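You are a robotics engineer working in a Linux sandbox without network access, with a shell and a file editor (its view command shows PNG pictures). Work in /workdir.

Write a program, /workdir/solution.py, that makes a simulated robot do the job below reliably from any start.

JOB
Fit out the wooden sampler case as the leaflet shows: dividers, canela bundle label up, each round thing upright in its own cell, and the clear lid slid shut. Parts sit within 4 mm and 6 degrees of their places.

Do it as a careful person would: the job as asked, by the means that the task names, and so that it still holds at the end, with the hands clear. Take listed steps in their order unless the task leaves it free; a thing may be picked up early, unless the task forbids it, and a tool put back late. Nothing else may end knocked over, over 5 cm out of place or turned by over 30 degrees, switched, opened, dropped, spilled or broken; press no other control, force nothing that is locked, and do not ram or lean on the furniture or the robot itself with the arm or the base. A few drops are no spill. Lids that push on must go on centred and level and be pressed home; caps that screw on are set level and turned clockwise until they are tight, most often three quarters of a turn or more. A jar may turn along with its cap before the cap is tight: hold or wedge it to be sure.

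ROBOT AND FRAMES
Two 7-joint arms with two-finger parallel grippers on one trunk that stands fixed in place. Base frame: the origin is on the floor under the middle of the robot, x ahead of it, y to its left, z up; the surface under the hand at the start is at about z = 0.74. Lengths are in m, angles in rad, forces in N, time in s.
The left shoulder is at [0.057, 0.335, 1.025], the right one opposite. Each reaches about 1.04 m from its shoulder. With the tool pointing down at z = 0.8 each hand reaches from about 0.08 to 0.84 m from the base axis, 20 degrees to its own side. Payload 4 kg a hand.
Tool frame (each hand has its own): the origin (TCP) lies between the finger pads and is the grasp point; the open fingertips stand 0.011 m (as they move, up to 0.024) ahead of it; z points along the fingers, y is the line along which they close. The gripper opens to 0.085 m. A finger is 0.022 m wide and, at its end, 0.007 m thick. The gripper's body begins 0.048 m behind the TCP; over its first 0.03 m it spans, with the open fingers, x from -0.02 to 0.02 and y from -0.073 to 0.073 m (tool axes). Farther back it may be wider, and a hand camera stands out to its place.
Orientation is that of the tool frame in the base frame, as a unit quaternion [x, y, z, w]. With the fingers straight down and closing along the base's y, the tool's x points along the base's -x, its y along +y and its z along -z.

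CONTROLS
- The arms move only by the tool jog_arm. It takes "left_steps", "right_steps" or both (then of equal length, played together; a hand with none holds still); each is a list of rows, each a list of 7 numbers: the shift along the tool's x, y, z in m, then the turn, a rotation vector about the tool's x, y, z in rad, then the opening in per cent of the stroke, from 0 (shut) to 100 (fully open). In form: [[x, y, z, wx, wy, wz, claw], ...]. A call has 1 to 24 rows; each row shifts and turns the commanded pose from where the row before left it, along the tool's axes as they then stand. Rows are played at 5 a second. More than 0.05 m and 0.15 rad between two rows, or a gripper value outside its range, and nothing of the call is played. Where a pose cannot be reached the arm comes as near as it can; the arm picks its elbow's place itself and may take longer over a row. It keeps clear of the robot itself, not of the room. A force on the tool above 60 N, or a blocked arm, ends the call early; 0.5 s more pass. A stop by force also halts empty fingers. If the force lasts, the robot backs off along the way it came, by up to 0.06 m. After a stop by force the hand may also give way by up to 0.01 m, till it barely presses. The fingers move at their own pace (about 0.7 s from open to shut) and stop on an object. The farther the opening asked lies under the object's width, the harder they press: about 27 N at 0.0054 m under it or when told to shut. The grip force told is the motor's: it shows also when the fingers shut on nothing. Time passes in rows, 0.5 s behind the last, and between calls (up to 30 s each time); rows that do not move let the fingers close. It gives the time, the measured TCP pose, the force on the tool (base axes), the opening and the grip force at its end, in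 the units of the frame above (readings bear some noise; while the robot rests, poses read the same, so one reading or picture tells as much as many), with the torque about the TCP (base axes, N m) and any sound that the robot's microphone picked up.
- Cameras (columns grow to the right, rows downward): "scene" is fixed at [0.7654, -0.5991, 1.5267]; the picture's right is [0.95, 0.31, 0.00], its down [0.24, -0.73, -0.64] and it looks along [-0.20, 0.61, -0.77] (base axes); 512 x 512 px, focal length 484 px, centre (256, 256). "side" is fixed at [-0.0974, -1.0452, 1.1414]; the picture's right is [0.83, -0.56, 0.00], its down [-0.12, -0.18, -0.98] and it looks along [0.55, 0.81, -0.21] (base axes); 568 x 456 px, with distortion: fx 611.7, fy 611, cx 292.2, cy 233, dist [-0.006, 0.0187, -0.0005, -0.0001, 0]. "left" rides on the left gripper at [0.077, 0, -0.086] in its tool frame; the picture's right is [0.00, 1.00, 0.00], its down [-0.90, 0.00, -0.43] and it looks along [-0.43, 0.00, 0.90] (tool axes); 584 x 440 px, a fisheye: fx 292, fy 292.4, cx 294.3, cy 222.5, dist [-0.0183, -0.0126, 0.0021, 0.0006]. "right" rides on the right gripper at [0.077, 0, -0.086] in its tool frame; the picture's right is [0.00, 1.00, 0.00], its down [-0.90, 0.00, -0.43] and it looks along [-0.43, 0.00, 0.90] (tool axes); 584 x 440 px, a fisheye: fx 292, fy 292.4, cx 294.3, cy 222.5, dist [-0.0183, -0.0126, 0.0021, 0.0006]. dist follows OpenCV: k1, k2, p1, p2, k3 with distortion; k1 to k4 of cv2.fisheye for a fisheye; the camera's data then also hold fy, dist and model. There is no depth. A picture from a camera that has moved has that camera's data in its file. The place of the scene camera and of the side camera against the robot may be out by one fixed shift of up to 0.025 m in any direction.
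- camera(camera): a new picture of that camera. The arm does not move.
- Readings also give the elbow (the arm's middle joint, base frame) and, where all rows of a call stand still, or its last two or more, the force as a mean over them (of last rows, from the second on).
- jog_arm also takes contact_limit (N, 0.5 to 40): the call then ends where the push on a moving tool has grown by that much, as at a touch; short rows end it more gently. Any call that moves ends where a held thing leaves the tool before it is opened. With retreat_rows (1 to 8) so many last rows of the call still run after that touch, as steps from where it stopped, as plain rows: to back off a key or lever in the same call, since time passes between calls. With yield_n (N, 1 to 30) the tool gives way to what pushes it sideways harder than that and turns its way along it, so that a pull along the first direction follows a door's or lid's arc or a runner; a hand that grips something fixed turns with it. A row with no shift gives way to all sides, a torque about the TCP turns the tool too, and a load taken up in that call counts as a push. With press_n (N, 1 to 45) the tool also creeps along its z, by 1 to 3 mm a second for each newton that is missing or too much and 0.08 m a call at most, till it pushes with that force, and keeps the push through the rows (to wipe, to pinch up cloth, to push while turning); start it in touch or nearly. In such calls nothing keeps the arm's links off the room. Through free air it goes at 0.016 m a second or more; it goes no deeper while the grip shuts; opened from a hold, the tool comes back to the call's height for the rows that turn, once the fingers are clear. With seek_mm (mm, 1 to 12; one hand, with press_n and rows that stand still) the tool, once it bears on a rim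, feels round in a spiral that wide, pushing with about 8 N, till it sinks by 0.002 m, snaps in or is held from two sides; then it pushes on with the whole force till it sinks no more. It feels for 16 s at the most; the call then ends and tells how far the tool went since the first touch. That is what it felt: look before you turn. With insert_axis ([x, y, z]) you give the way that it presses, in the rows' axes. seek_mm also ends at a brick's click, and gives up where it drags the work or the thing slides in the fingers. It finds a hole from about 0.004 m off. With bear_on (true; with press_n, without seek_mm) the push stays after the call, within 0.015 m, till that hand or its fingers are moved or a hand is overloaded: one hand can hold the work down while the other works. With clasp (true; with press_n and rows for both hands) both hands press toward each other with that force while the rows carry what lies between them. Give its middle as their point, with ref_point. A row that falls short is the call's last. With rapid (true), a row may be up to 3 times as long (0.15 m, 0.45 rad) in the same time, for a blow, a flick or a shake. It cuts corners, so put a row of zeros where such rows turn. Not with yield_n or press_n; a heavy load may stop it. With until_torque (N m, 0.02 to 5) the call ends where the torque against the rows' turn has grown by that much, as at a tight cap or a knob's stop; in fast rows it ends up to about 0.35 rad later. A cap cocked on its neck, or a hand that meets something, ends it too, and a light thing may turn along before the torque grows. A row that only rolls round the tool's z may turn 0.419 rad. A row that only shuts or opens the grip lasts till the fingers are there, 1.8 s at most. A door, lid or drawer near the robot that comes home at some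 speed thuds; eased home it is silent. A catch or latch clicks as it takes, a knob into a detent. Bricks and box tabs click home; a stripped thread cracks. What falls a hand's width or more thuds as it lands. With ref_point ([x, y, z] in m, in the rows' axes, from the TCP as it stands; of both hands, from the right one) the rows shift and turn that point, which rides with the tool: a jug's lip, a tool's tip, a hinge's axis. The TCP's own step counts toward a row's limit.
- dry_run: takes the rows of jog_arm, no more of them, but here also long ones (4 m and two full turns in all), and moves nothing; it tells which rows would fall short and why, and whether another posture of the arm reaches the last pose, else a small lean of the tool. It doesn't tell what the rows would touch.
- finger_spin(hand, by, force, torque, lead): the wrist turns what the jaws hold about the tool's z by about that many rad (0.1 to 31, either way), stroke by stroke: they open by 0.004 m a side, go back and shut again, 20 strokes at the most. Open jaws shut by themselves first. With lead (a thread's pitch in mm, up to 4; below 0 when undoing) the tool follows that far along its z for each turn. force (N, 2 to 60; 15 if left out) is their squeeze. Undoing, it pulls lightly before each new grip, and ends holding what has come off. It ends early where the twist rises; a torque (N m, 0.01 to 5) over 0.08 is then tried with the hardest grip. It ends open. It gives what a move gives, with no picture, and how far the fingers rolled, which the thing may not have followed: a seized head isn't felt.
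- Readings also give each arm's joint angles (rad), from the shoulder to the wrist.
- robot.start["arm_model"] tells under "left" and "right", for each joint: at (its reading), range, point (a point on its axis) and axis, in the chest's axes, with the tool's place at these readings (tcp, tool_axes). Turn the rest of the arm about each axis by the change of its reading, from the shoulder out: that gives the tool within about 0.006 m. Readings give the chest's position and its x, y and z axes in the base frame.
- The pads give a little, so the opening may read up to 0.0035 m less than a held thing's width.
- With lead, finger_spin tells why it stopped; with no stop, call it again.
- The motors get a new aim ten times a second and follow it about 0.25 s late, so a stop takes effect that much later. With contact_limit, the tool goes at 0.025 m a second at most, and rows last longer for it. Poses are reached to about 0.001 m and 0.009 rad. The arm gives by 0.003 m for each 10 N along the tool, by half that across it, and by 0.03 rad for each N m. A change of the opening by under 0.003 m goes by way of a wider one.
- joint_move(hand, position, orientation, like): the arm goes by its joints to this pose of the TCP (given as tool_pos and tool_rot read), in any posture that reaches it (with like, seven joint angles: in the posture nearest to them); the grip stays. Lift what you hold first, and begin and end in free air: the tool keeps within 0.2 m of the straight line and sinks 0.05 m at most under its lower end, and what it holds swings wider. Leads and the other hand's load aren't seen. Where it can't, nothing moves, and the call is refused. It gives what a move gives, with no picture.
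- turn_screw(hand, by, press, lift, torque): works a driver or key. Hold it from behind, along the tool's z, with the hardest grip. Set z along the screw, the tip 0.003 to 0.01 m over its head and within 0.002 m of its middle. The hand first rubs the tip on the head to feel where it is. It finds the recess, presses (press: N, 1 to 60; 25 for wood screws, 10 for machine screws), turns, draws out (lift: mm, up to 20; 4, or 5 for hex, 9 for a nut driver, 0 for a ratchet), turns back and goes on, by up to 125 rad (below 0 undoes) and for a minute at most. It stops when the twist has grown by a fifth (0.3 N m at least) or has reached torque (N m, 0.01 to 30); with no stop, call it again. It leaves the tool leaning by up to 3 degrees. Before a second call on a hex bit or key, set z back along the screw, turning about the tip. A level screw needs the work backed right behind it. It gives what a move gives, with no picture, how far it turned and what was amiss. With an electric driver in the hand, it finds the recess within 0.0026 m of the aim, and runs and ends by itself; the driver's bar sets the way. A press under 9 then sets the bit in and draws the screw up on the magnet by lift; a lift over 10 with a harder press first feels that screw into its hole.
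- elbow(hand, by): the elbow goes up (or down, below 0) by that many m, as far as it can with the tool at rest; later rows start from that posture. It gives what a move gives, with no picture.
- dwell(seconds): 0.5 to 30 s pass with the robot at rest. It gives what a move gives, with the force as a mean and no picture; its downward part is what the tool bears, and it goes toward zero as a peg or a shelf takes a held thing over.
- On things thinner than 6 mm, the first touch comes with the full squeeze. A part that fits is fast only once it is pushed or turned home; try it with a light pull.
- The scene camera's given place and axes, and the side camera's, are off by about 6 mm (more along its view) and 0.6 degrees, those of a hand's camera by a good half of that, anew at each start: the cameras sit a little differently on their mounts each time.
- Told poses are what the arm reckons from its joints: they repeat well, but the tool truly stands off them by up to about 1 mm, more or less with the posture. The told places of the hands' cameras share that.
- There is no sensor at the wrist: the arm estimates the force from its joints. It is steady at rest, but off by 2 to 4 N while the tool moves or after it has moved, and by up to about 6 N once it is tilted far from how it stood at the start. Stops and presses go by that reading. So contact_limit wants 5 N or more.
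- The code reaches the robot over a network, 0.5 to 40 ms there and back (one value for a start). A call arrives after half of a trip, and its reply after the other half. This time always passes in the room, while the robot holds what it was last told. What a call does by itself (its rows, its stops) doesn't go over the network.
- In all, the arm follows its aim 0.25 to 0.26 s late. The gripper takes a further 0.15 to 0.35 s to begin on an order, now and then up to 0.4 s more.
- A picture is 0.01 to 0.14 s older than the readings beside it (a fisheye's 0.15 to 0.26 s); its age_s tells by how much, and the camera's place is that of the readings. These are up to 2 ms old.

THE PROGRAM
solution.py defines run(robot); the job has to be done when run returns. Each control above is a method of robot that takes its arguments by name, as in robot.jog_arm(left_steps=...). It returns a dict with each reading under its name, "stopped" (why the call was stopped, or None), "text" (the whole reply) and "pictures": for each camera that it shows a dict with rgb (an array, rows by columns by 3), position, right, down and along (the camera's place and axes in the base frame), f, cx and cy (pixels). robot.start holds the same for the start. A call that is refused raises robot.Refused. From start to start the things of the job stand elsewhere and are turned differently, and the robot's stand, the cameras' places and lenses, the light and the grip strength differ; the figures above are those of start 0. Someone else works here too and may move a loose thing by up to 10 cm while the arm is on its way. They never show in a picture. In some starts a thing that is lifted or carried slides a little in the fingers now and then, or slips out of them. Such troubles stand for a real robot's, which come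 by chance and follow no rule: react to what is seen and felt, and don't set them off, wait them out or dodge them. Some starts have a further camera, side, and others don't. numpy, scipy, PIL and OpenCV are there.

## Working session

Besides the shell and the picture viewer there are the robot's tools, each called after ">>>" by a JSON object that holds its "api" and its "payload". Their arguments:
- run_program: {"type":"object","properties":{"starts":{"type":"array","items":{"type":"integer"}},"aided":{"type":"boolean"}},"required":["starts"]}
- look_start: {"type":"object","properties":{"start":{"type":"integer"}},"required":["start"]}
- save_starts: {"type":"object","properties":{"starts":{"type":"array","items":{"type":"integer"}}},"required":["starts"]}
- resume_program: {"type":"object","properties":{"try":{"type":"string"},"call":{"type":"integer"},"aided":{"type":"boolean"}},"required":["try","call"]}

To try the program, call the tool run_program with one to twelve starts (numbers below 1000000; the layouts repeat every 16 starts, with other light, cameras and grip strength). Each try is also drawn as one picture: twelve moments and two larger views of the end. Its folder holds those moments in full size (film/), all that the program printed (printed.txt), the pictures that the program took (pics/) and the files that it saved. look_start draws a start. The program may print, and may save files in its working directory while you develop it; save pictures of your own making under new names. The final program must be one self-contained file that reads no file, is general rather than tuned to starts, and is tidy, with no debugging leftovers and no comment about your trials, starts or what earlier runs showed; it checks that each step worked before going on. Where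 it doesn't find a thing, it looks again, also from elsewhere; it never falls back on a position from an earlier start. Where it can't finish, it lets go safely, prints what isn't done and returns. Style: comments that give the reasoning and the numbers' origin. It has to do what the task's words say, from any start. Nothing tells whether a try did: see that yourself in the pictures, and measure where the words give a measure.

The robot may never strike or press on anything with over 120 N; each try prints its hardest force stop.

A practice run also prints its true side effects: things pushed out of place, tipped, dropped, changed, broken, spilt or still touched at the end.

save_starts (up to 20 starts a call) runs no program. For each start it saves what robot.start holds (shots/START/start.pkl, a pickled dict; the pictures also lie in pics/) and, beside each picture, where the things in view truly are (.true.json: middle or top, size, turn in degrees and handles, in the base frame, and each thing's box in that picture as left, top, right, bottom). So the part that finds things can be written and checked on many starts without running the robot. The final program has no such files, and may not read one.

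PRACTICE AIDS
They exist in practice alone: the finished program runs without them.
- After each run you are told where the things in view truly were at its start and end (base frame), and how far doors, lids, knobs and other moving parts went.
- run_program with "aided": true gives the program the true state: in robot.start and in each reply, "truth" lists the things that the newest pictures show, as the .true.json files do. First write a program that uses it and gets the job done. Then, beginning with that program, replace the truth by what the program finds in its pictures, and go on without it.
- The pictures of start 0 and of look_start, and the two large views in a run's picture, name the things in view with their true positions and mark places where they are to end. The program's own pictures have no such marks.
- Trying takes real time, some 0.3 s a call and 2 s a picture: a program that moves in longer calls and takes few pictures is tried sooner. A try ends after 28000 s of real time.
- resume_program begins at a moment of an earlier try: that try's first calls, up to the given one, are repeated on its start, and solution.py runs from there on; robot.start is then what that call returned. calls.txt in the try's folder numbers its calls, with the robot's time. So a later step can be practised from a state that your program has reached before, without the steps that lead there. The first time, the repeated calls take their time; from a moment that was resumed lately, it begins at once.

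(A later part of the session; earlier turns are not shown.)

```bash
cd /workdir && cat src/a_geometry.py src/b_camera.py src/b_fit.py
```

```text
import functools
import itertools

import cv2
import numpy as np
from scipy.optimize import least_squares

MM = 1e-3
DEG = np.pi / 180
TABLE = 0.74                # height of the work surface, from the task
UP = np.array([0., 0., 1.])


# ---------------------------------------------------------------- poses (4 x 4 matrices)

def pose(position=(0, 0, 0), turn=(0, 0, 0)):
    T = np.eye(4)
    T[:3, :3] = cv2.Rodrigues(np.array(turn, float))[0]
    T[:3, 3] = position
    return T


def flat(x, y, yaw=0.0, z=TABLE):
    return pose((x, y, z), (0, 0, yaw))


def nudge(twist):
    return pose(twist[:3], twist[3:])


def inv(T):
    out = np.eye(4)
    out[:3, :3] = T[:3, :3].T
    out[:3, 3] = -T[:3, 3] @ T[:3, :3]
    return out


def apply(T, points):
    return np.asarray(points) @ T[:3, :3].T + T[:3, 3]


def turn_of(R):
    """Rotation vector of a rotation matrix; exact also for the tiniest turns."""
    sine = np.array([R[2, 1] - R[1, 2], R[0, 2] - R[2, 0], R[1, 0] - R[0, 1]]) / 2
    if np.trace(R[:3, :3]) > 2.9999:
        return sine
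    return cv2.Rodrigues(np.ascontiguousarray(R[:3, :3]))[0].ravel()


def twist_of(T):
    return np.r_[T[:3, 3], turn_of(T)]


def yaw_of(T):
    return np.arctan2(T[1, 0], T[0, 0])


def wrap(angle, period=2 * np.pi):
    return (angle + period / 2) % period - period / 2


def unit(v):
    return v / np.maximum(np.linalg.norm(v, axis=-1, keepdims=True), 1e-12)


def lifted(T, height):
    return pose(height * UP) @ T


# ---------------------------------------------------------------- shapes

def box(x0, x1, y0, y1, z0, z1):
    (x0, x1), (y0, y1) = sorted((x0, x1)), sorted((y0, y1))
    return [(x0, y0), (x1, y0), (x1, y1), (x0, y1)], z0, z1


def drum(radius, z0, z1, sides=28):
    angles = np.arange(sides) * 2 * np.pi / sides
    return np.c_[np.cos(angles), np.sin(angles)] * radius / np.cos(np.pi / sides), z0, z1


class Shape:
    """A union of convex prisms (outline, from, to; in mm) drawn out along the third of `axes`.

    One description serves three ends: clearance, lines of sight and the edges a camera sees.
    """

    def __init__(self, prisms, bevel=0.0, step=4, least=1, axes=np.eye(3), trusted=lambda points: True):
        self.bevel = bevel * MM
        self.planes, self.parts, edges = [], [], []
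        for outline, z0, z1 in prisms:
            skin = []
            corners = np.array(outline, float)
            ahead = np.roll(corners, -1, 0)
            if np.sum(corners[:, 0] * ahead[:, 1] - corners[:, 1] * ahead[:, 0]) < 0:
                corners = corners[::-1]
            corners = np.c_[corners, np.zeros(len(corners))]
            sides = np.roll(corners, -1, 0) - corners
            normals = unit(np.cross(sides, UP))
            self.planes.append((np.r_[normals, [UP, -UP]] @ axes,
                                np.r_[np.sum(normals * corners, 1), z1, -z0] * MM))
            for i, (corner, side) in enumerate(zip(corners, sides)):
                lines = [(corner + z1 * UP, side, UP), (corner + z0 * UP, side, -UP)]
                if normals[i] @ normals[i - 1] < 0.7:
                    lines.append((corner + z0 * UP, (z1 - z0) * UP, normals[i - 1]))
                for origin, run, other in lines:
                    count = max(least, int(np.ceil(np.linalg.norm(run) / step)))
                    edges += [(origin + run * (k + 0.5) / count, normals[i], other) for k in range(count)]
                    skin += [origin + run * k / count for k in range(count)]
            self.parts.append(np.array(skin) @ axes * MM)
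        points, first, second = np.array(edges).transpose(1, 0, 2) @ axes
        # An edge counts only where it can be trusted to show, and not where two prisms meet.
        real = np.ones(len(points), bool) & trusted(points)
        points = points * MM
        for a, b in ((first, second), (second, first)):
            for along in (-1, 1):
                real &= self.distance(points + 0.1 * MM * (a + along * b)) > 0
        self.edges = points[real], first[real], second[real]
        self.skin = np.concatenate(self.parts)
        self.middle = (self.skin.min(0) + self.skin.max(0)) / 2
        self.radius = np.linalg.norm(self.skin - self.middle, axis=1).max()

    def distance(self, points):
        """Distance from the surface (below 0 inside); near corners it errs on the safe side."""
        return np.min([(points @ A.T - b).max(-1) for A, b in self.planes], 0)

    def blocks(self, eye, points, grow=0.0):
        """Whether the shape, grown by so much, stands between the eye and each point."""
        rays = points - eye
        blocked = np.zeros(len(points), bool)
        for A, b in self.planes:
            rate = rays @ A.T
            rate[np.abs(rate) < 1e-12] = 1e-12
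            t = (b + grow - A @ eye) / rate
            enter = np.where(rate < 0, t, 0).max(1)
            leave = np.where(rate > 0, t, 1).min(1)
            blocked |= enter < leave
        return blocked


# ---------------------------------------------------------------- pictures

# The hand camera in the tool frame, from the task: its axes are right, down and along.
CAMERA = np.eye(4)
CAMERA[:3] = np.c_[(0, 1, 0), (-0.9021, 0, -0.4315), (-0.4315, 0, 0.9021), (0.077, 0, -0.086)]
MAT_HUE = np.array([-0.19, -0.19])      # log(R/G) and log(B/G) of the green mat in white light
# A colour is (tint, spread, gloss). The tint is log(R/G), log(B/G) and log(G) less those of the mat,
# as measured on the things themselves; gloss is how far toward white a highlight may pale it.
GREY = np.float32([0.21, 0.12, 0.3])
MAT = ((0, 0, -0.2), (0.1, 0.09, 0.9), 0)
BLACK = ((0.1, 0.1, -1.9), (0.6, 0.6, 0.7), 0)


class View:
    """One fisheye picture of a hand camera, with the way from the base frame into it."""

    def __init__(self, picture, tool, mount, gripper):
        self.tool, self.hand = tool, (gripper, tool)
        self.mount = mount          # shared with the arm, so a calibration reaches older views too
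        self.matches = {}
        self.focal = np.array([picture['f'], picture['fy']])
        self.centre = np.array([picture['cx'], picture['cy']])
        self.dist = picture['dist']
        self.rgb = np.asarray(picture['rgb'], np.float32)
        # Colours are taken against the mat in the same picture, which cancels cast and exposure.
        log = np.log(cv2.GaussianBlur(self.rgb, (0, 0), 0.7) + 4)
        tint = np.dstack([log[..., 0] - log[..., 1], log[..., 2] - log[..., 1], log[..., 1]])
        some = tint[::3, ::3].reshape(-1, 3)
        some = some[some[:, 2] > np.log(45)]
        mat = np.r_[MAT_HUE, np.log(150)]
        for reach in (0.16, 0.12, 0.08):
            near = some[np.linalg.norm(some[:, :2] - mat[:2], axis=1) < reach]
            if len(near) > 50:
                mat = np.median(near, 0)
        self.tint = (tint - mat).astype(np.float32)
        self.gain = 150 / np.exp(mat[2])

    @property
    def pose(self):
        return self.tool @ CAMERA @ nudge(self.mount)

    @property
    def eye(self):
        return self.pose[:3, 3]

    def bend(self, angle):
        k, square = self.dist, angle * angle
        return 1 + square * (k[0] + square * (k[1] + square * (k[2] + square * k[3])))

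    def project(self, points):
        local = apply(inv(self.pose), points)
        side = np.maximum(np.hypot(local[..., 0], local[..., 1]), 1e-9)
        angle = np.minimum(np.arctan2(side, local[..., 2]), 1.5)
        return local[..., :2] * (angle * self.bend(angle) / side)[..., None] * self.focal + self.centre

    def on_plane(self, pixels, z):
        q = (pixels - self.centre) / self.focal
        angle = bent = np.maximum(np.linalg.norm(q, axis=-1, keepdims=True), 1e-9)
        for _ in range(6):
            angle = bent / self.bend(angle)
        rays = np.concatenate([q * np.sin(angle) / bent, np.cos(angle)], -1) @ self.pose[:3, :3].T
        return self.eye + rays * (z - self.eye[2]) / np.minimum(rays[..., 2:], -1e-3)

    def holds(self, pixels, border=4):
        """Whether pixels lie in the picture and inside the lens's image circle."""
        size = np.array(self.rgb.shape[1::-1])
        return (np.all((pixels > border) & (pixels < size - 1 - border), -1)
                & (np.linalg.norm(pixels - self.centre, axis=-1) < size[0] / 2 - border))

    def likeness(self, colour):
        """Per pixel, 0 to 1, how well it matches a colour."""
        if colour not in self.matches:
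            tint, spread, gloss = np.float32(colour[0]), np.float32(colour[1]), colour[2]
            off, paler = (self.tint - tint) / spread, (GREY - tint) / spread
            off -= np.clip(off @ paler / (paler @ paler + 1e-6), 0, gloss)[..., None] * paler
            self.matches[colour] = np.exp(-0.5 * np.sum(off * off, -1))
        return self.matches[colour]

    def free(self, solids):
        """Mask of the pixels that show neither the hand nor any of the solids."""
        mask = self.holds(np.indices(self.rgb.shape[:2])[::-1].transpose(1, 2, 0)).astype(np.uint8)
        for shape, T in [self.hand, *solids]:
            for part in shape.parts:
                points = apply(T, part)
                ahead = unit(points - self.eye) @ self.pose[:3, 2] > 0.1
                if ahead.sum() > 2:
                    cv2.fillConvexPoly(mask, cv2.convexHull(np.int32(self.project(points[ahead]))), 0)
        return cv2.erode(mask, np.ones((5, 5))).astype(np.float32)


def sample(image, pixels):
    pixels = pixels.astype(np.float32)
    return cv2.remap(image, pixels[..., 0], pixels[..., 1], cv2.INTER_LINEAR, borderMode=cv2.BORDER_REPLICATE)


def hidden(eye, points, solids, grow):
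    """Whether any of the (shape, pose) solids covers each point."""
    out = np.zeros(len(points), bool)
    for shape, T in solids:
        back = inv(T)
        out |= shape.blocks(apply(back, eye), apply(back, points), grow)
    return out


class Outline:
    """The edges that a shape at a pose shows in a view, and what the picture holds across each."""

    PITCH = 0.5     # px between the samples of a profile

    def __init__(self, view, shape, T, covers=(), reach=4, colour=None):
        self.view = view
        eye = apply(inv(T), view.eye)
        points, first, second = shape.edges
        sight = unit(eye - points)
        facing = np.c_[np.sum(sight * first, 1), np.sum(sight * second, 1)]
        along = unit(np.cross(first, second))
        across = unit(np.cross(along, sight))
        across *= np.sign(np.sum(across * (first + second), 1))[:, None]
        rim = facing.min(1) < 0.02       # a face seen this flatly is no wider than a line
        # A rounded edge shows its outline where the line of sight grazes it, a crease at its middle.
        shown = points + shape.bevel * (np.where(rim[:, None], across, unit(first + second)) - first - second)
        pixels = view.project(apply(T, shown))
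        keep = (facing.max(1) > 0.02) & view.holds(pixels)
        keep[keep] = ~shape.blocks(eye, points[keep] + 0.2 * MM * (first + second)[keep])
        keep[keep] = ~hidden(view.eye, apply(T, (points + 3 * MM * sight)[keep]), covers, 1 * MM)
        self.points, self.pixels, across = shown[keep], pixels[keep], across[keep]
        self.count = len(self.points)
        self.normals = np.zeros((0, 2))
        self.offsets = np.arange(-reach, reach + 0.1, self.PITCH)
        self.strength = self.response = np.zeros((0, len(self.offsets)))
        self.outer = np.zeros(0, bool)
        if not self.count:
            return
        tangents = unit(view.project(apply(T, self.points + along[keep] * MM)) - self.pixels)
        self.normals = tangents[:, ::-1] * (1, -1)
        outward = view.project(apply(T, self.points + across * MM)) - self.pixels
        self.normals *= np.sign(np.sum(self.normals * outward, 1))[:, None]
        beyond = self.points + across * 1.5 * MM
        self.outer = rim[keep] & ~shape.blocks(eye, eye + 3 * (beyond - eye))

        steps = np.arange(-reach - 2, reach + 2.1, self.PITCH)
        line = self.pixels[:, None] + steps[:, None] * self.normals[:, None]

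        def profile(image):
            return np.mean([sample(image, line + k * tangents[:, None]) for k in (-2, -1, 0, 1, 2)], 0)

        colours = profile(view.rgb) * view.gain
        self.strength = np.linalg.norm(colours[:, 6:-2] - colours[:, 2:-6], axis=2)
        self.response = self.strength / (self.strength + 25)
        if colour:
            like = profile(view.likeness(colour))
            fall = np.clip(like[:, :-8] - like[:, 8:], 0, 1)
            self.response[self.outer] *= 0.3 + 2 * fall[self.outer]

    def shift(self, T):
        """How far (px) each edge point moves across its edge when the shape stands at T."""
        return np.sum((self.view.project(apply(T, self.points)) - self.pixels) * self.normals, 1)

    def rates(self, T, twists):
        return np.array([self.shift(T @ nudge(t * 1e-2)) for t in twists]).T / 1e-2

    def found(self, within):
        """Offset (px) and weight of the picture's edge next to each expected one."""
        s = self.strength
        peak = (s[:, 1:-1] >= s[:, :-2]) & (s[:, 1:-1] > s[:, 2:])
        merit = peak * self.response[:, 1:-1] * np.exp(-0.5 * (self.offsets[1:-1] / within) ** 2)
        rows, k = np.arange(self.count), merit.argmax(1) + 1
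        before, at, after = s[rows, k - 1], s[rows, k], s[rows, k + 1]
        fine = 0.5 * (before - after) / np.minimum(before - 2 * at + after, -1e-6)
        offset = self.offsets[k] + self.PITCH * np.clip(fine, -0.5, 0.5)
        weight = np.clip((at - 6) / 25, 0, 1) * (merit.max(1) > 0.02)
        return offset, weight


# ---------------------------------------------------------------- fitting shapes to pictures

def freedoms(**spans):
    """Twists in a thing's own frame, one per freedom, each as long as the range to be searched."""
    return np.array([np.eye(6)[('x', 'y', 'z', 'roll', 'pitch', 'yaw').index(name)] * span
                     for name, span in spans.items()])


def fit(views, shape, T, twists, colour, covers=(), outer_only=True):
    """Move a shape within the twists' range until its edges lie on those in the views.

    Returns the pose and the share of its visible edges that the pictures bear out.
    """
    def outlines(reach):
        found = [Outline(v, shape, T, [v.hand, *covers], r, colour) for v, r in zip(views, reach)]
        return [o for o in found if o.count]

    # First by vote over a shrinking grid, which neighbouring edges cannot mislead ...
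    scales = np.array([v.focal[0] / np.linalg.norm(apply(T, shape.middle) - v.eye) for v in views])
    extent = np.linalg.norm(twists[:, :3].sum(0)) + shape.radius * np.linalg.norm(twists[:, 3:].sum(0))
    grid = np.array(list(itertools.product(np.linspace(-1, 1, 9 if len(twists) < 4 else 7), repeat=len(twists))))
    size = 1.0
    while size * extent * scales.max() > 3:
        votes = -0.05 * np.sum(grid ** 2, 1)
        seen = outlines(np.ceil(np.minimum(size * extent * scales, 70)) + 2)
        for o in seen:
            use = np.flatnonzero(o.outer | (not outer_only))
            use = use[::1 + len(use) * len(seen) // 400]
            if len(use):
                shifts = o.rates(T, twists * size)[use]
                blur = max(0.7, np.median(np.linalg.norm(shifts, axis=1)) / 7) / o.PITCH
                response = cv2.GaussianBlur(o.response[use] ** 2, (0, 1), blur) * np.sqrt(blur)
                index = np.clip((grid @ shifts.T - o.offsets[0]) / o.PITCH + 0.5, 0, len(o.offsets) - 1)
                votes += response[np.arange(len(use)), index.astype(int)].sum(1)
        T = T @ nudge(grid[votes.argmax()] @ twists * size)
        size /= 3
    # ... then by least squares, heeding stray edges less and less.
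    agree = np.zeros(1)
    for within in (2.5, 1.5, 1.0):
        seen = outlines([5] * len(views))
        if not seen:
            break
        rates = np.concatenate([o.rates(T, twists) for o in seen])
        offsets, weights = np.concatenate([o.found(within) for o in seen], 1)
        use = np.concatenate([o.outer | (not outer_only) for o in seen])
        if use.sum() < 6:
            break
        step = np.zeros(len(twists))
        for _ in range(4):
            w = use * weights / (1 + ((rates @ step - offsets) / (within / 2)) ** 2)
            step = np.linalg.solve(rates.T @ (rates * w[:, None]) + np.eye(len(twists)), rates.T @ (w * offsets))
        T = T @ nudge(step @ twists)
        agree = (weights * (np.abs(rates @ step - offsets) < 1.2))[use]
    return T, agree.mean()


class Overhead:
    """What the views show of a level plane, as a map over an area (x0, x1, y0, y1)."""

    CELL = 3 * MM

    def __init__(self, views, colour, height, area, known=()):
        self.xs, self.ys = np.arange(area[0], area[1], self.CELL), np.arange(area[2], area[3], self.CELL)
        plane = np.stack(np.broadcast_arrays(self.xs[:, None], self.ys[None], TABLE + height), -1)
        total = weight = np.zeros(plane.shape[:2])
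        for view in views:
            pixels = view.project(plane)
            # Steep views count far more: they show tops, not sides.
            w = sample(view.free(known), pixels) * np.clip(unit(view.eye - plane)[..., 2], 0, 1) ** 4
            total, weight = total + w * sample(view.likeness(colour), pixels), weight + w
        self.seen = np.float32(weight > 0.03)
        self.match = np.float32(total / np.maximum(weight, 0.03)) * self.seen

    def sweep(self, face, yaws, allowed=None):
        """Best (score, pose) for a patch of the face's outline that matches inside and not around."""
        half = int((face.radius + np.linalg.norm(face.middle[:2]) + 18 * MM) / self.CELL)
        steps = np.arange(-half, half + 1) * self.CELL
        square = np.stack(np.broadcast_arrays(steps[:, None], steps[None], face.middle[2]), -1)
        best = -1, None
        for yaw in yaws:
            turned = square @ pose(turn=yaw * UP)[:3, :3]
            A, b = face.planes[0]
            distance = (turned @ A[:-2].T - b[:-2]).max(-1)
            inside, around = (np.float32(m / m.sum()) for m in (distance < 0, np.abs(distance - 10 * MM) < 6 * MM))
            sums = [cv2.filter2D(image, -1, kernel, borderType=cv2.BORDER_CONSTANT) for image, kernel in
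                    ((self.match, inside), (self.seen, inside), (self.match, around), (self.seen, around))]
            score = sums[0] / np.maximum(sums[1], 0.7) - sums[2] / np.maximum(sums[3], 0.3)
            if allowed is not None:
                score = score * allowed(self.xs[:, None], self.ys[None])
            i, j = np.unravel_index(score.argmax(), score.shape)
            if score[i, j] > best[0]:
                best = score[i, j], flat(self.xs[i], self.ys[j], yaw)
        return best
```

```bash
cd /workdir && cat src/c_arm.py
```

```text
# ---------------------------------------------------------------- the hand

STROKE = 85 * MM


def fingertip(opening):
    """How far the tips stand ahead of the TCP: they swing on 57.5 mm links, 11 mm open to 24 mm shut."""
    return np.sqrt((57.5 * MM) ** 2 - (37 * MM - (STROKE - opening) / 2) ** 2) - 33 * MM


@functools.lru_cache(None)
def finger_shape(opening_mm):
    """Pads, finger backs and linkage: sizes from the task and from side views of the gripper."""
    inner, tip = opening_mm / 2, fingertip(opening_mm * MM) / MM
    prisms = [box(-31, 31, -40, 40, -100, -66), box(-20, 20, -inner - 8, inner + 8, -70, tip - 60)]
    for s in (-1, 1):
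        prisms += [box(-11, 11, s * inner, s * (inner + 7.5), tip - 38, tip),
                   box(-7.5, 7.5, s * inner, s * (inner + 13.5), tip - 38, tip - 6.5),
                   box(-20, 20, s * (inner - 8), s * (inner + 16), tip - 62, tip - 38),
                   box(-15, 15, s * inner, s * max(inner + 32, 50), -95, tip - 44)]
    return Shape(prisms, step=5)


def fingers(opening):
    return finger_shape(int(round(np.clip(opening, 0, STROKE) / MM)))


# What lies behind the fingers: wrist, wrist joint, plug box, camera and camera bracket.
WRIST = Shape([drum(45, -265, -95, 12), drum(62, -350, -265, 12), box(-64, 0, -25, 25, -125, -82),
               box(0, 103, -24, 24, -135, -76), box(0, 92, -46, 46, -165, -135)], step=25)
# The open pads as the camera sees them; two boxes stand in for their rounded tips.
OPEN_PADS = Shape([box(-half, half, s * 42.75, s * 49.6, -26, tip)
                   for s in (-1, 1) for half, tip in ((11, 7.5), (8, 10.8))], step=1.2,
                  trusted=lambda p: (p[:, 2] > 7.4) | ((np.abs(p[:, 1]) < 43) & (p[:, 2] > -22)))


def hand_pose(position, azimuth, tilt=0.0):
    """Fingers down, the camera on the side `azimuth`; a tilt above 0 leans the tips toward that side."""
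    return pose(position, azimuth * UP) @ np.diag([1., -1., -1., 1.]) @ pose(turn=(0, tilt, 0))


def azimuth_of(T):
    return np.arctan2(T[0, 1], -T[1, 1])


class Setback(Exception):
    """A step did not go as planned; the caller looks again and tries anew."""


class Chain:
    """The arm's joints, from the model that the robot gives."""

    def __init__(self, start, side):
        model, chest = start['arm_model'][side], pose(start['chest position'])
        chest[:3, :3] = np.transpose(start['chest axes'])
        self.zero = np.array(model['at'])
        self.low, self.high = np.transpose(model['range'])
        self.points = apply(chest, model['point'])
        self.axes = unit(np.array(model['axis']) @ chest[:3, :3].T)
        self.tool = pose(model['tcp'])
        self.tool[:3, :3] = np.transpose(model['tool_axes'])
        self.tool = chest @ self.tool

    def forward(self, joints):
        T, points, axes = np.eye(4), [], []
        for point, axis, angle in zip(self.points, self.axes, joints - self.zero):
            points.append(apply(T, point))
            axes.append(T[:3, :3] @ axis)
            step = pose(turn=axis * angle)
            step[:3, 3] = point - step[:3, :3] @ point
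            T = T @ step
        return T @ self.tool, np.array(points), np.array(axes)

    def solve(self, goal, joints, free=np.ones(7)):
        """The least change of the joints that reaches the goal, as the robot does it; else None."""
        joints = np.array(joints, float)
        for _ in range(25):
            T, points, axes = self.forward(joints)
            error = np.r_[goal[:3, 3] - T[:3, 3], turn_of(goal @ inv(T))]
            if np.abs(error).max() < 3e-4:
                return joints
            J = np.c_[np.cross(axes, T[:3, 3] - points), axes].T * free
            change = J.T @ np.linalg.solve(J @ J.T + 1e-4 * np.eye(6), error)
            joints += change * min(1, 0.4 / np.abs(change).max())
        return None

    def allows(self, joints, margin=0.08):
        # Near a straight elbow (joint 4) the arm turns clumsy, so that one keeps a wider margin.
        return (joints is not None and joints[3] > 0.3
                and np.all(joints > self.low + margin) and np.all(joints < self.high - margin))

    def upright(self, goal):
        """The posture for a goal with the elbow straight above the line from shoulder to hand."""
        reach = goal[:2, 3] - 0.3 * goal[:2, 2] - self.points[0, :2]
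        heading = np.arctan2(reach[1], reach[0])
        guess = [heading, 0.6, 0, 1.3, 0, 1.25, wrap(azimuth_of(goal) - heading)]
        return self.solve(goal, guess, free=np.array([1, 1, 0, 1, 1, 1, 1]))


def glide(start, goal, pace=1.0, long_way=False):
    """Poses for rows from start to goal that set off and arrive gently."""
    spin = wrap(azimuth_of(goal) - azimuth_of(start))
    if long_way:
        spin -= 2 * np.pi * np.sign(spin)
    lean = turn_of(pose(turn=-spin * UP) @ goal @ inv(start))
    shift = goal[:3, 3] - start[:3, 3]
    # A row may take 0.05 m and 0.15 rad; the first and last two go at a third and two thirds.
    length = max(np.linalg.norm(shift) / 0.045, np.hypot(spin, np.linalg.norm(lean)) / 0.135) / pace
    count = int(np.ceil(length + min(2, 3 * length))) or 1
    speed = np.minimum(np.minimum(np.arange(1, count + 1), np.arange(count, 0, -1)), 3)
    poses = []
    for u in np.cumsum(speed) / speed.sum():
        T = pose(turn=u * spin * UP) @ pose(turn=u * lean) @ start
        T[:3, 3] = start[:3, 3] + u * shift
        poses.append(T)
    return poses


class Arm:
    """One arm with its hand, its camera and what it holds."""

    def __init__(self, robot, side, room):
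        self.robot, self.side, self.room = robot, side, room
        self.chain = Chain(robot.start, side)
        self.shoulder = self.chain.points[0, :2]
        self.mount = np.zeros(6)        # how the camera sits off its told place
        self.load = None
        self.grasp = np.eye(4)          # the load in the tool frame
        self.read(robot.start)
        self.aim = self.tool            # the commanded pose, which rows go on from
        self.claw = STROKE

    def read(self, reply):
        def reading(name):
            return np.array(reply[f'{self.side}_{name}'], float)

        quaternion = unit(reading('tool_rot'))
        angle = 2 * np.arccos(np.clip(quaternion[3], -1, 1))
        self.tool = pose(reading('tool_pos'), unit(quaternion[:3]) * angle)
        self.joints, self.force = reading('joint angles'), reading('ft_force')
        self.opening = float(reading('opening'))
        if self.load:
            self.load.pose = self.tool @ self.grasp

    def play(self, poses, claw=None, rest=0, **options):
        """Send poses as rows, then `rest` still rows. Returns why the arm stopped early, or None."""
        self.claw = self.claw if claw is None else float(np.clip(claw, 0, STROKE))
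        poses = list(poses)
        poses += [poses[-1] if poses else self.aim] * rest
        for first in range(0, len(poses), 24):
            rows = []
            for T in poses[first:first + 24]:
                rows.append([*np.round(twist_of(inv(self.aim) @ T), 7).tolist(), 100 * self.claw / STROKE])
                self.aim = T
            reply = self.robot.jog_arm(**{f'{self.side}_steps': rows}, **options)
            self.read(reply)
            if reply['stopped']:
                self.aim = self.tool
                return reply['stopped']
        return None

    def run(self, poses, claw=None, rest=0, **options):
        stop = self.play(poses, claw, rest, **options)
        if stop:
            raise Setback(f'the {self.side} arm stopped: {stop}')

    def move(self, goal, claw=None, rest=0, pace=1.0):
        self.run(glide(self.aim, goal, pace), claw, rest)

    def grip(self, claw):
        self.run([], claw, rest=1)

    def look(self):
        """A picture, placed by the arm's own reading, which all moves refer to as well."""
        picture = self.robot.camera(camera=self.side)['pictures'][self.side]
        return View(picture, self.tool, self.mount, fingers(self.opening + 1 * MM))

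    def settle(self, goal):
        """Friction leaves the joints up to 0.005 rad short, so aim off by what the reading lacks."""
        self.move(goal @ inv(self.tool) @ self.aim if self.near(goal, 5 * MM, 0.03) else goal, rest=2)
        for _ in range(5):
            if self.near(goal, 0.2 * MM, 0.0015):
                break
            self.move(goal @ inv(self.tool) @ self.aim, rest=2)

    def near(self, goal, shift, turn):
        error = np.abs(twist_of(inv(self.tool) @ goal))
        return error[:2].max() < shift and error[2] < 3 * shift and error[3:5].max() < 4 * turn and error[5] < turn

    def press(self, goal, limit=7, pace=0.1):
        """Move slowly and end at a touch of so many N. Returns how far (m) the tool stayed short."""
        stop = self.play(glide(self.aim, goal, pace), rest=1, contact_limit=limit)
        return np.linalg.norm(self.tool[:3, 3] - goal[:3, 3]) if stop else 0.0

    def strain(self, T):
        """What a pose asks of the arm: near 0 if easy, infinite if it can't be taken."""
        # The wrist joint is 0.31 m behind the TCP; upper arm and forearm together span 0.735 m.
        wrist = T[:3, 3] - 0.31 * T[:3, 2] - self.chain.points[1]
        reach = np.linalg.norm(wrist)
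        twist = abs(wrap(azimuth_of(T) - np.arctan2(wrist[1], wrist[0])))
        if not 0.26 < reach < 0.722 or twist > 150 * DEG:
            return np.inf
        return 20 * max(0, reach - 0.66) + 0.5 * reach + 0.05 * twist ** 2

    def points(self, T, opening):
        """Points on the hand and its load when the tool stands at T."""
        parts = [fingers(opening).skin, WRIST.skin]
        if self.load:
            parts.append(apply(self.grasp, self.load.shape.skin))
        return apply(T, np.concatenate(parts))

    def links(self, joints):
        """Points along forearm and wrist, for keeping the arms apart."""
        T, points, _ = self.chain.forward(joints)
        return np.r_[np.linspace(points[3], points[5], 6), np.linspace(points[5], T[:3, 3], 6),
                     [apply(T, (0.06, 0, -0.11))]]

    def passable(self, poses, opening):
        """Whether the joints can follow the poses and nothing stands in the way."""
        other = self.room.arms[self.room.arms.index(self) - 1]
        others, joints = other.links(other.joints), self.joints
        # An end that is close to something must not bar the way to or from it.
        ends = [self.room.clearance(self.points(T, opening), self.load) for T in [self.aim, *poses[-1:]]]
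        margin = min(8 * MM, min(ends) - 1.5 * MM)
        for T in poses:
            joints = self.chain.solve(T, joints)
            if not self.chain.allows(joints, margin=0.02):
                return False
            if np.linalg.norm(self.links(joints)[:, None] - others, axis=2).min() < 0.16:
                return False
            if self.room.clearance(self.points(T, opening), self.load) < margin:
                return False
        return True

    def above(self, T, height):
        """T, raised until all of hand and load are at least so high over the table."""
        lowest = self.points(T, 0)[:, 2].min()
        return lifted(T, max(0, TABLE + height - lowest))

    def travel(self, goal, claw=None, rest=0, height=0.07):
        """Go over the top of things to a goal in free air. The case, the tallest, is 56 mm high."""
        opening = max(self.opening, self.claw if claw is None else claw)
        for attempt in range(2):
            start, end = self.above(self.aim, height), self.above(goal, height)
            hubs = [end[:3, 3], start[:3, 3], (0.48, 0.5 * self.shoulder[1], max(start[2, 3], end[2, 3]))]
            routes = [[start, end]]
            # Else turn the hand in one place, where there is room for the camera to swing.
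            for hub, (a, b) in itertools.product(hubs, [(start.copy(), end.copy())]):
                a, b = a.copy(), b.copy()
                a[:3, 3] = b[:3, 3] = hub
                routes.append([start, a, b, end])
            for route, long_way in itertools.product(routes, (False, True)):
                poses = []
                for a, b in zip([self.aim] + route, route + [goal]):
                    if not np.allclose(a, b, atol=1e-4):
                        turns = abs(wrap(azimuth_of(a) - azimuth_of(b))) > 0.05
                        poses += glide(a, b, long_way=long_way and turns)
                if self.passable(poses, opening):
                    return self.run(poses, claw, max(rest, not poses))
            if attempt or not self.straighten():
                raise Setback(f'no free way for the {self.side} arm')

    def straighten(self):
        """Put the elbow back on top: rows let it drift, and the joints' ranges then run out."""
        self.move(self.above(self.aim, 0.09))
        joints = self.chain.upright(self.aim)
        if not self.chain.allows(joints) or np.abs(joints - self.joints).max() < 0.15:
            return False
        turn = turn_of(self.aim)
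        angle = np.linalg.norm(turn)
        reply = self.robot.joint_move(
            hand=self.side, position=self.aim[:3, 3].tolist(), like=joints.tolist(),
            orientation=[*(unit(turn) * np.sin(angle / 2)).tolist(), float(np.cos(angle / 2))])
        self.read(reply)
        return True
```

```bash
cd /workdir && cat src/d_things.py
```

```text
# ---------------------------------------------------------------- the kit
# Sizes (mm) were measured on the parts. The case's frame is that of the leaflet's view from above:
# x to the right, y to the back, z up from the table. The lid comes in over the low front wall.

WOOD = ((0.62, -0.2, -0.6), (0.17, 0.2, 0.8), 0.2)
FLOOR, RIB_TOP, LEDGE, RIM = 6 * MM, 27 * MM, 46 * MM, 56 * MM


def case_shape():
    prisms = [box(-102, 102, -84, 84, 0, 6), box(-102, 102, 75, 84, 0, 56), box(-102, 102, -84, -75, 0, 46)]
    for s in (-1, 1):       # side wall up to the ledge, the groove's outer cheek, the lip over the groove
        prisms += [box(s * 93, s * 102, -84, 84, 0, 46), box(s * 97.5, s * 102, -84, 84, 0, 56),
                   box(s * 93, s * 102, -63, 84, 50, 56)]
    # Of its inner edges only those of the rim stand out; the groove's and the floor's lie in shade.
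    return Shape(prisms, bevel=0.3, trusted=lambda p: (np.abs(p[:, :2]) > (101, 83)).any(1) | (p[:, 2] > 55)
                 | ((p[:, 2] > 45) & (p[:, 1] < -74)))


CASE = case_shape()


def calibrate(groups, arms):
    """Find how each hand camera really sits, from the open pads and from the case.

    The pads tie the camera to the tool, the case's level rim of known size fixes its lean.
    `groups` are [views, pose]: views between which the case did not move. Returns the misfit.
    """
    def settle(x):
        for arm, mount in zip(arms, x[:12].reshape(2, 6)):
            arm.mount[:] = mount
        return [T @ flat(*step, z=0) for (_, T), step in zip(groups, x[12:].reshape(-1, 3))]

    def misfits(x):
        poses = settle(x)
        # The task puts the cameras about 3.5 mm and 0.35 degrees off.
        return np.concatenate([(o.shift(o.view.tool if k is None else poses[k]) - offset) * weight
                               for o, k, offset, weight in edges] + [x[:12] / np.tile(np.repeat([3 * MM, 0.3 * DEG], 3), 2)])

    x = np.r_[arms[0].mount, arms[1].mount, np.zeros(3 * len(groups))]
    for within in (1.5, 1.0) if x.any() else (10, 6, 4, 2.5, 1.5, 1.0):
        edges = []
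        for k, T in enumerate(settle(x)):
            for view in groups[k][0]:
                for o, key in ((Outline(view, CASE, T, [view.hand], 2 * within + 2, WOOD), k),
                               (Outline(view, OPEN_PADS, view.tool, (), 2 * within + 2, BLACK), None)):
                    if o.count:
                        offset, weight = o.found(within)
                        edges.append((o, key, offset, weight * o.outer))
        solution = least_squares(misfits, x, loss='cauchy', f_scale=within / 2, x_scale=MM, max_nfev=6)
        x = solution.x
    for group, T in zip(groups, settle(x)):
        group[1] = T
    return solution.cost / sum(weight.sum() for *_, weight in edges)


class Hold:
    """How a part is held (mm): its width between the pads, how far the tips reach below its top,
    how far its middle lies toward the camera, and how far off its place it is let go."""

    def __init__(self, width, depth, ahead=0, release=(0, 0, 0)):
        self.width, self.depth, self.ahead = width * MM, depth * MM, ahead * MM
        self.release = pose(np.array(release) * MM)


class Thing:
    """Something in the room: `face` is the level patch it is searched by, `look` the edges it is fitted by."""

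    def __init__(self, name, shape, colour=None, face=None, look=None, place=None, period=np.pi, hold=None):
        self.name, self.shape, self.colour, self.hold = name, shape, colour, hold
        self.face = face and Shape([face])
        self.look = look or shape
        self.place = place and pose((place[0] * MM, place[1] * MM, place[2] * MM), place[3] * DEG * UP)
        self.period = period        # the turn after which it looks the same; 0 for round things
        self.pose = None

    @property
    def height(self):
        return self.shape.skin[:, 2].max()

    def turns(self):
        """The turns about its own axis that change nothing."""
        return [pose(turn=a * UP) for a in np.arange(0, 6.28, self.period or 7.5 * DEG)]

    def grip(self, tilt):
        """The tool in the thing's frame; a tilted pad's lower corner keeps to the hold's depth."""
        tips = (-self.hold.ahead, 0, self.height - self.hold.depth + 11 * MM * abs(np.sin(tilt)))
        return hand_pose(tips, 0, tilt) @ pose((0, 0, -fingertip(self.hold.width)))

    def slack(self, shift, turn):
        """The freedoms of a thing that stands on a level surface."""
        return freedoms(x=shift, y=shift, yaw=turn) if self.period else freedoms(x=shift, y=shift)


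def divider(name, length, place, depth=12, drop=1):
    # Held with one end right under the camera, where a slide along the pads shows best.
    return Thing(name, Shape([box(-length / 2, length / 2, -2, 2, 0, 24)], bevel=0.3, step=3, least=6),
                 ((0.42, -0.16, -0.3), (0.1, 0.12, 0.5), 0.3), place=place,
                 hold=Hold(4, depth, 78 - length / 2, (0, 0, drop)))


def pot(name, diameter, height, tint, cell, spread=(0.13, 0.13, 0.45), gloss=0.55):
    prism = drum(diameter / 2, 0, height)
    rim = Shape([prism], bevel=0.8, step=2.5, trusted=lambda points: points[:, 2] > 1)
    # The cells leave no room for the fingers, so the tips stay 1.5 mm above the dividers (30 mm).
    return Thing(name, Shape([prism], step=6), (tint, spread, gloss), prism, rim, (*cell, 6, 0), period=0,
                 hold=Hold(diameter, height - 23, release=(0, 0, 2.5)))


class Room:
    """What is known of the table and the things on it."""

    def __init__(self):
        self.arms = []
        self.area = None            # the mat: x0, x1, y0, y1
        self.walls = Thing('walls', None)
        self.case = Thing('case', CASE, WOOD, box(-102, 102, -84, 84, 0, 50), period=2 * np.pi)
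        # The leaflet leans away on a stand; a wedge holds both. It is found by its bottom edge.
        wedge = Shape([([(-3, 0), (196, 0), (196, 270)], -213, 213)], step=20, axes=np.roll(np.eye(3), 1, 1))
        self.leaflet = Thing('leaflet', wedge, (tuple(GREY), (0.07, 0.07, 0.45), 0), box(-210, 210, 0, 24, 0, 1))
        block = box(-40, 40, -70, 70, 0, 17)
        self.holder = Thing('divider holder', Shape([block]), ((0.48, -0.02, -0.8), (0.12, 0.12, 0.45), 0), block)
        bar = box(-87.5, 87.5, -14.5, 14.5, 0, 34)
        self.bundle = Thing('canela bundle', Shape([bar], bevel=3), ((0.29, 0.09, 0), (0.09, 0.07, 0.35), 0), bar,
                            place=(0, 57, 6, 0), hold=Hold(29, 21, release=(0, -14, 0.5)))
        # In the order of the leaflet, which is also that of their slots in the holder.
        self.dividers = [divider('plain long divider', 185, (0, 37.2, 6, 0), depth=6, drop=16.5),
                         divider('slotted long divider', 185, (0, -20.4, 6, 0)),
                         divider('left short divider', 109, (-31.6, -20, 6, 90)),
                         divider('right short divider', 109, (31.6, -20, 6, 90))]
        self.pots = [pot('copal tin', 38, 33, (-0.54, 0.34, 0.1), (-63.3, 8.5)),
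                     pot('mirra tin', 38, 33, (0.38, -1.05, 0.1), (0, 8.5), spread=(0.11, 0.25, 0.45), gloss=0.65),
                     pot('rosa tin', 38, 33, (0.85, 0.42, -0.25), (63.3, 8.5), spread=(0.13, 0.09, 0.45)),
                     pot('champa tub', 36, 37, (-0.22, -0.17, 0.3), (-63.3, -48.5), spread=(0.08, 0.08, 0.35), gloss=0.1),
                     pot('clay burner', 40, 30, (0.8, -0.28, -0.55), (0, -48.5), spread=(0.09, 0.09, 0.6), gloss=0.1),
                     pot('pino tub', 36, 37, (0.68, 0.75, -0.4), (63.3, -48.5), gloss=0.15)]
        # The clear plate barely shows, so the lid is followed by its handle, which is its origin.
        handle = box(-36, 36, -8, 8, 2.5, 18)
        self.lid = Thing('lid', Shape([handle, box(-96, 96, -8, 150, 0, 2.5)]), ((0.52, -0.14, -0.3), (0.13, 0.13, 0.55), 0),
                         handle, Shape([handle], bevel=1, step=2), place=(0, -76, 46, 0), period=2 * np.pi,
                         hold=Hold(16, 13.5))
        self.parts = [self.bundle, *self.dividers, *self.pots, self.lid]
        self.things = [self.walls, self.leaflet, self.case, self.holder, *self.parts]

    def solids(self, *skip):
        return [(t.shape, t.pose) for t in self.things if t.pose is not None and t not in skip]

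    def clearance(self, points, *skip):
        """The least distance from the points to any known thing, up to 30 mm."""
        least = 30 * MM
        for shape, T in self.solids(*skip):
            local = apply(inv(T), points)
            near = local[np.linalg.norm(local - shape.middle, axis=1) < shape.radius + least]
            if len(near):
                least = min(least, shape.distance(near).min())
        return least

    def map_table(self, views):
        """The green mat covers the table, and the room's walls rise at its left and far edges."""
        mat = Overhead(views, MAT, 0, (0.15, 1.25, -0.75, 0.8))
        green = mat.match > 0.35
        rows, columns = (np.flatnonzero(count > 0.3 * count.max()) for count in (green.sum(1), green.sum(0)))
        self.area = np.r_[mat.xs[rows[[0, -1]]], mat.ys[columns[[0, -1]]]]
        far, left = self.area[[1, 3]] / MM
        self.walls.shape = Shape([box(0, 1500, left, 1200, 0, 900), box(far, 1500, -1200, 1200, 0, 900)], step=500)
        self.walls.pose = flat(0, 0)

    def search(self, thing, views, yaws=None, skip=()):
        """The best match for a thing anywhere on the table that other things don't account for."""
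        if yaws is None:
            yaws = np.arange(0, 180, 6) * DEG if thing.period else [0]
        plane = Overhead(views, thing.colour, thing.face.skin[:, 2].max(), self.area + (-0.02, 0, -0.02, 0),
                         self.solids(thing, self.walls, *skip))
        return plane.sweep(thing.face, yaws)

    def refit(self, thing, views, T, twists, outer_only=True):
        return fit(views, thing.look, T, twists, thing.colour, self.solids(thing, self.walls, self.lid), outer_only)

    def find(self, thing, views):
        """Search the table for a thing that stands on it. Returns its pose or None."""
        carried = self.inside(thing)
        score, T = self.search(thing, views, skip=carried)
        if score < 0.25:
            return None
        if thing.pose is not None:
            T = nearest(T, thing.pose, thing.period and np.pi)
        T, agree = fit(views, thing.look, T, thing.slack(15 * MM, 7 * DEG), thing.colour,
                       self.solids(thing, self.walls, self.lid, *carried))
        return T if agree > 0.3 else None

    def inside(self, thing):
        """The parts that stand in the case or in the holder."""
        if thing.pose is None or thing not in (self.case, self.holder):
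            return []
        bounds = thing.shape.skin.max(0)[:2]
        return [p for p in self.parts if p.pose is not None and all(p is not arm.load for arm in self.arms)
                and np.all(np.abs(apply(inv(thing.pose), p.pose[:3, 3])[:2]) < bounds)]

    def put(self, thing, T):
        """Note a thing's pose; what stands in it goes along."""
        for part in self.inside(thing):
            part.pose = T @ inv(thing.pose) @ part.pose
        thing.pose = T

    def fill_holder(self, views):
        """The four slots are 36 mm apart and 9 mm deep; the long dividers show which end is which."""
        def standing(T):
            return [T @ pose((0, (54 - 36 * k) * MM, 8 * MM)) for k in range(4)]

        def support(T):
            return sum(fit(views, d.look, slot, freedoms(y=2 * MM), d.colour)[1]
                       for d, slot in zip(self.dividers[:2], standing(T)))

        self.holder.pose = max((self.holder.pose @ turn for turn in self.holder.turns()), key=support)
        for part, slot in zip(self.dividers, standing(self.holder.pose)):
            part.pose = slot

    def plate_contrast(self, views, T):
        """How much greyer the mat is just inside than just outside the rim of a lid plate at T."""
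        along = np.linspace(0.1, 0.9, 30)[:, None]
        corners = np.array([(-96, -8, 2), (-96, 150, 2), (96, 150, 2), (96, -8, 2)]) * MM
        steps = []
        for view, (a, b) in itertools.product(views, zip(corners, corners[1:])):
            inward = unit(np.cross(b - a, UP))
            pixels = view.project(apply(T, np.array([a + along * (b - a) + k * MM * inward for k in (3, 5, -3, -5)])))
            tint = sample(view.tint, pixels) @ np.float32([0.7, 0.5, 0.3])
            clear = sample(view.free(self.solids(self.lid, self.walls)), pixels).min(0) > 0.9
            steps += list((tint[:2].mean(0) - tint[2:].mean(0))[clear])
        return np.mean(np.clip(steps, -0.1, 0.1)) if len(steps) > 20 else 0.0


def nearest(T, other, period):
    """T, turned about its own axis by whole periods (freely if 0) to come closest to the other."""
    turn = yaw_of(inv(T) @ other)
    return T @ pose(turn=(turn - wrap(turn, period) if period else turn) * UP)
```

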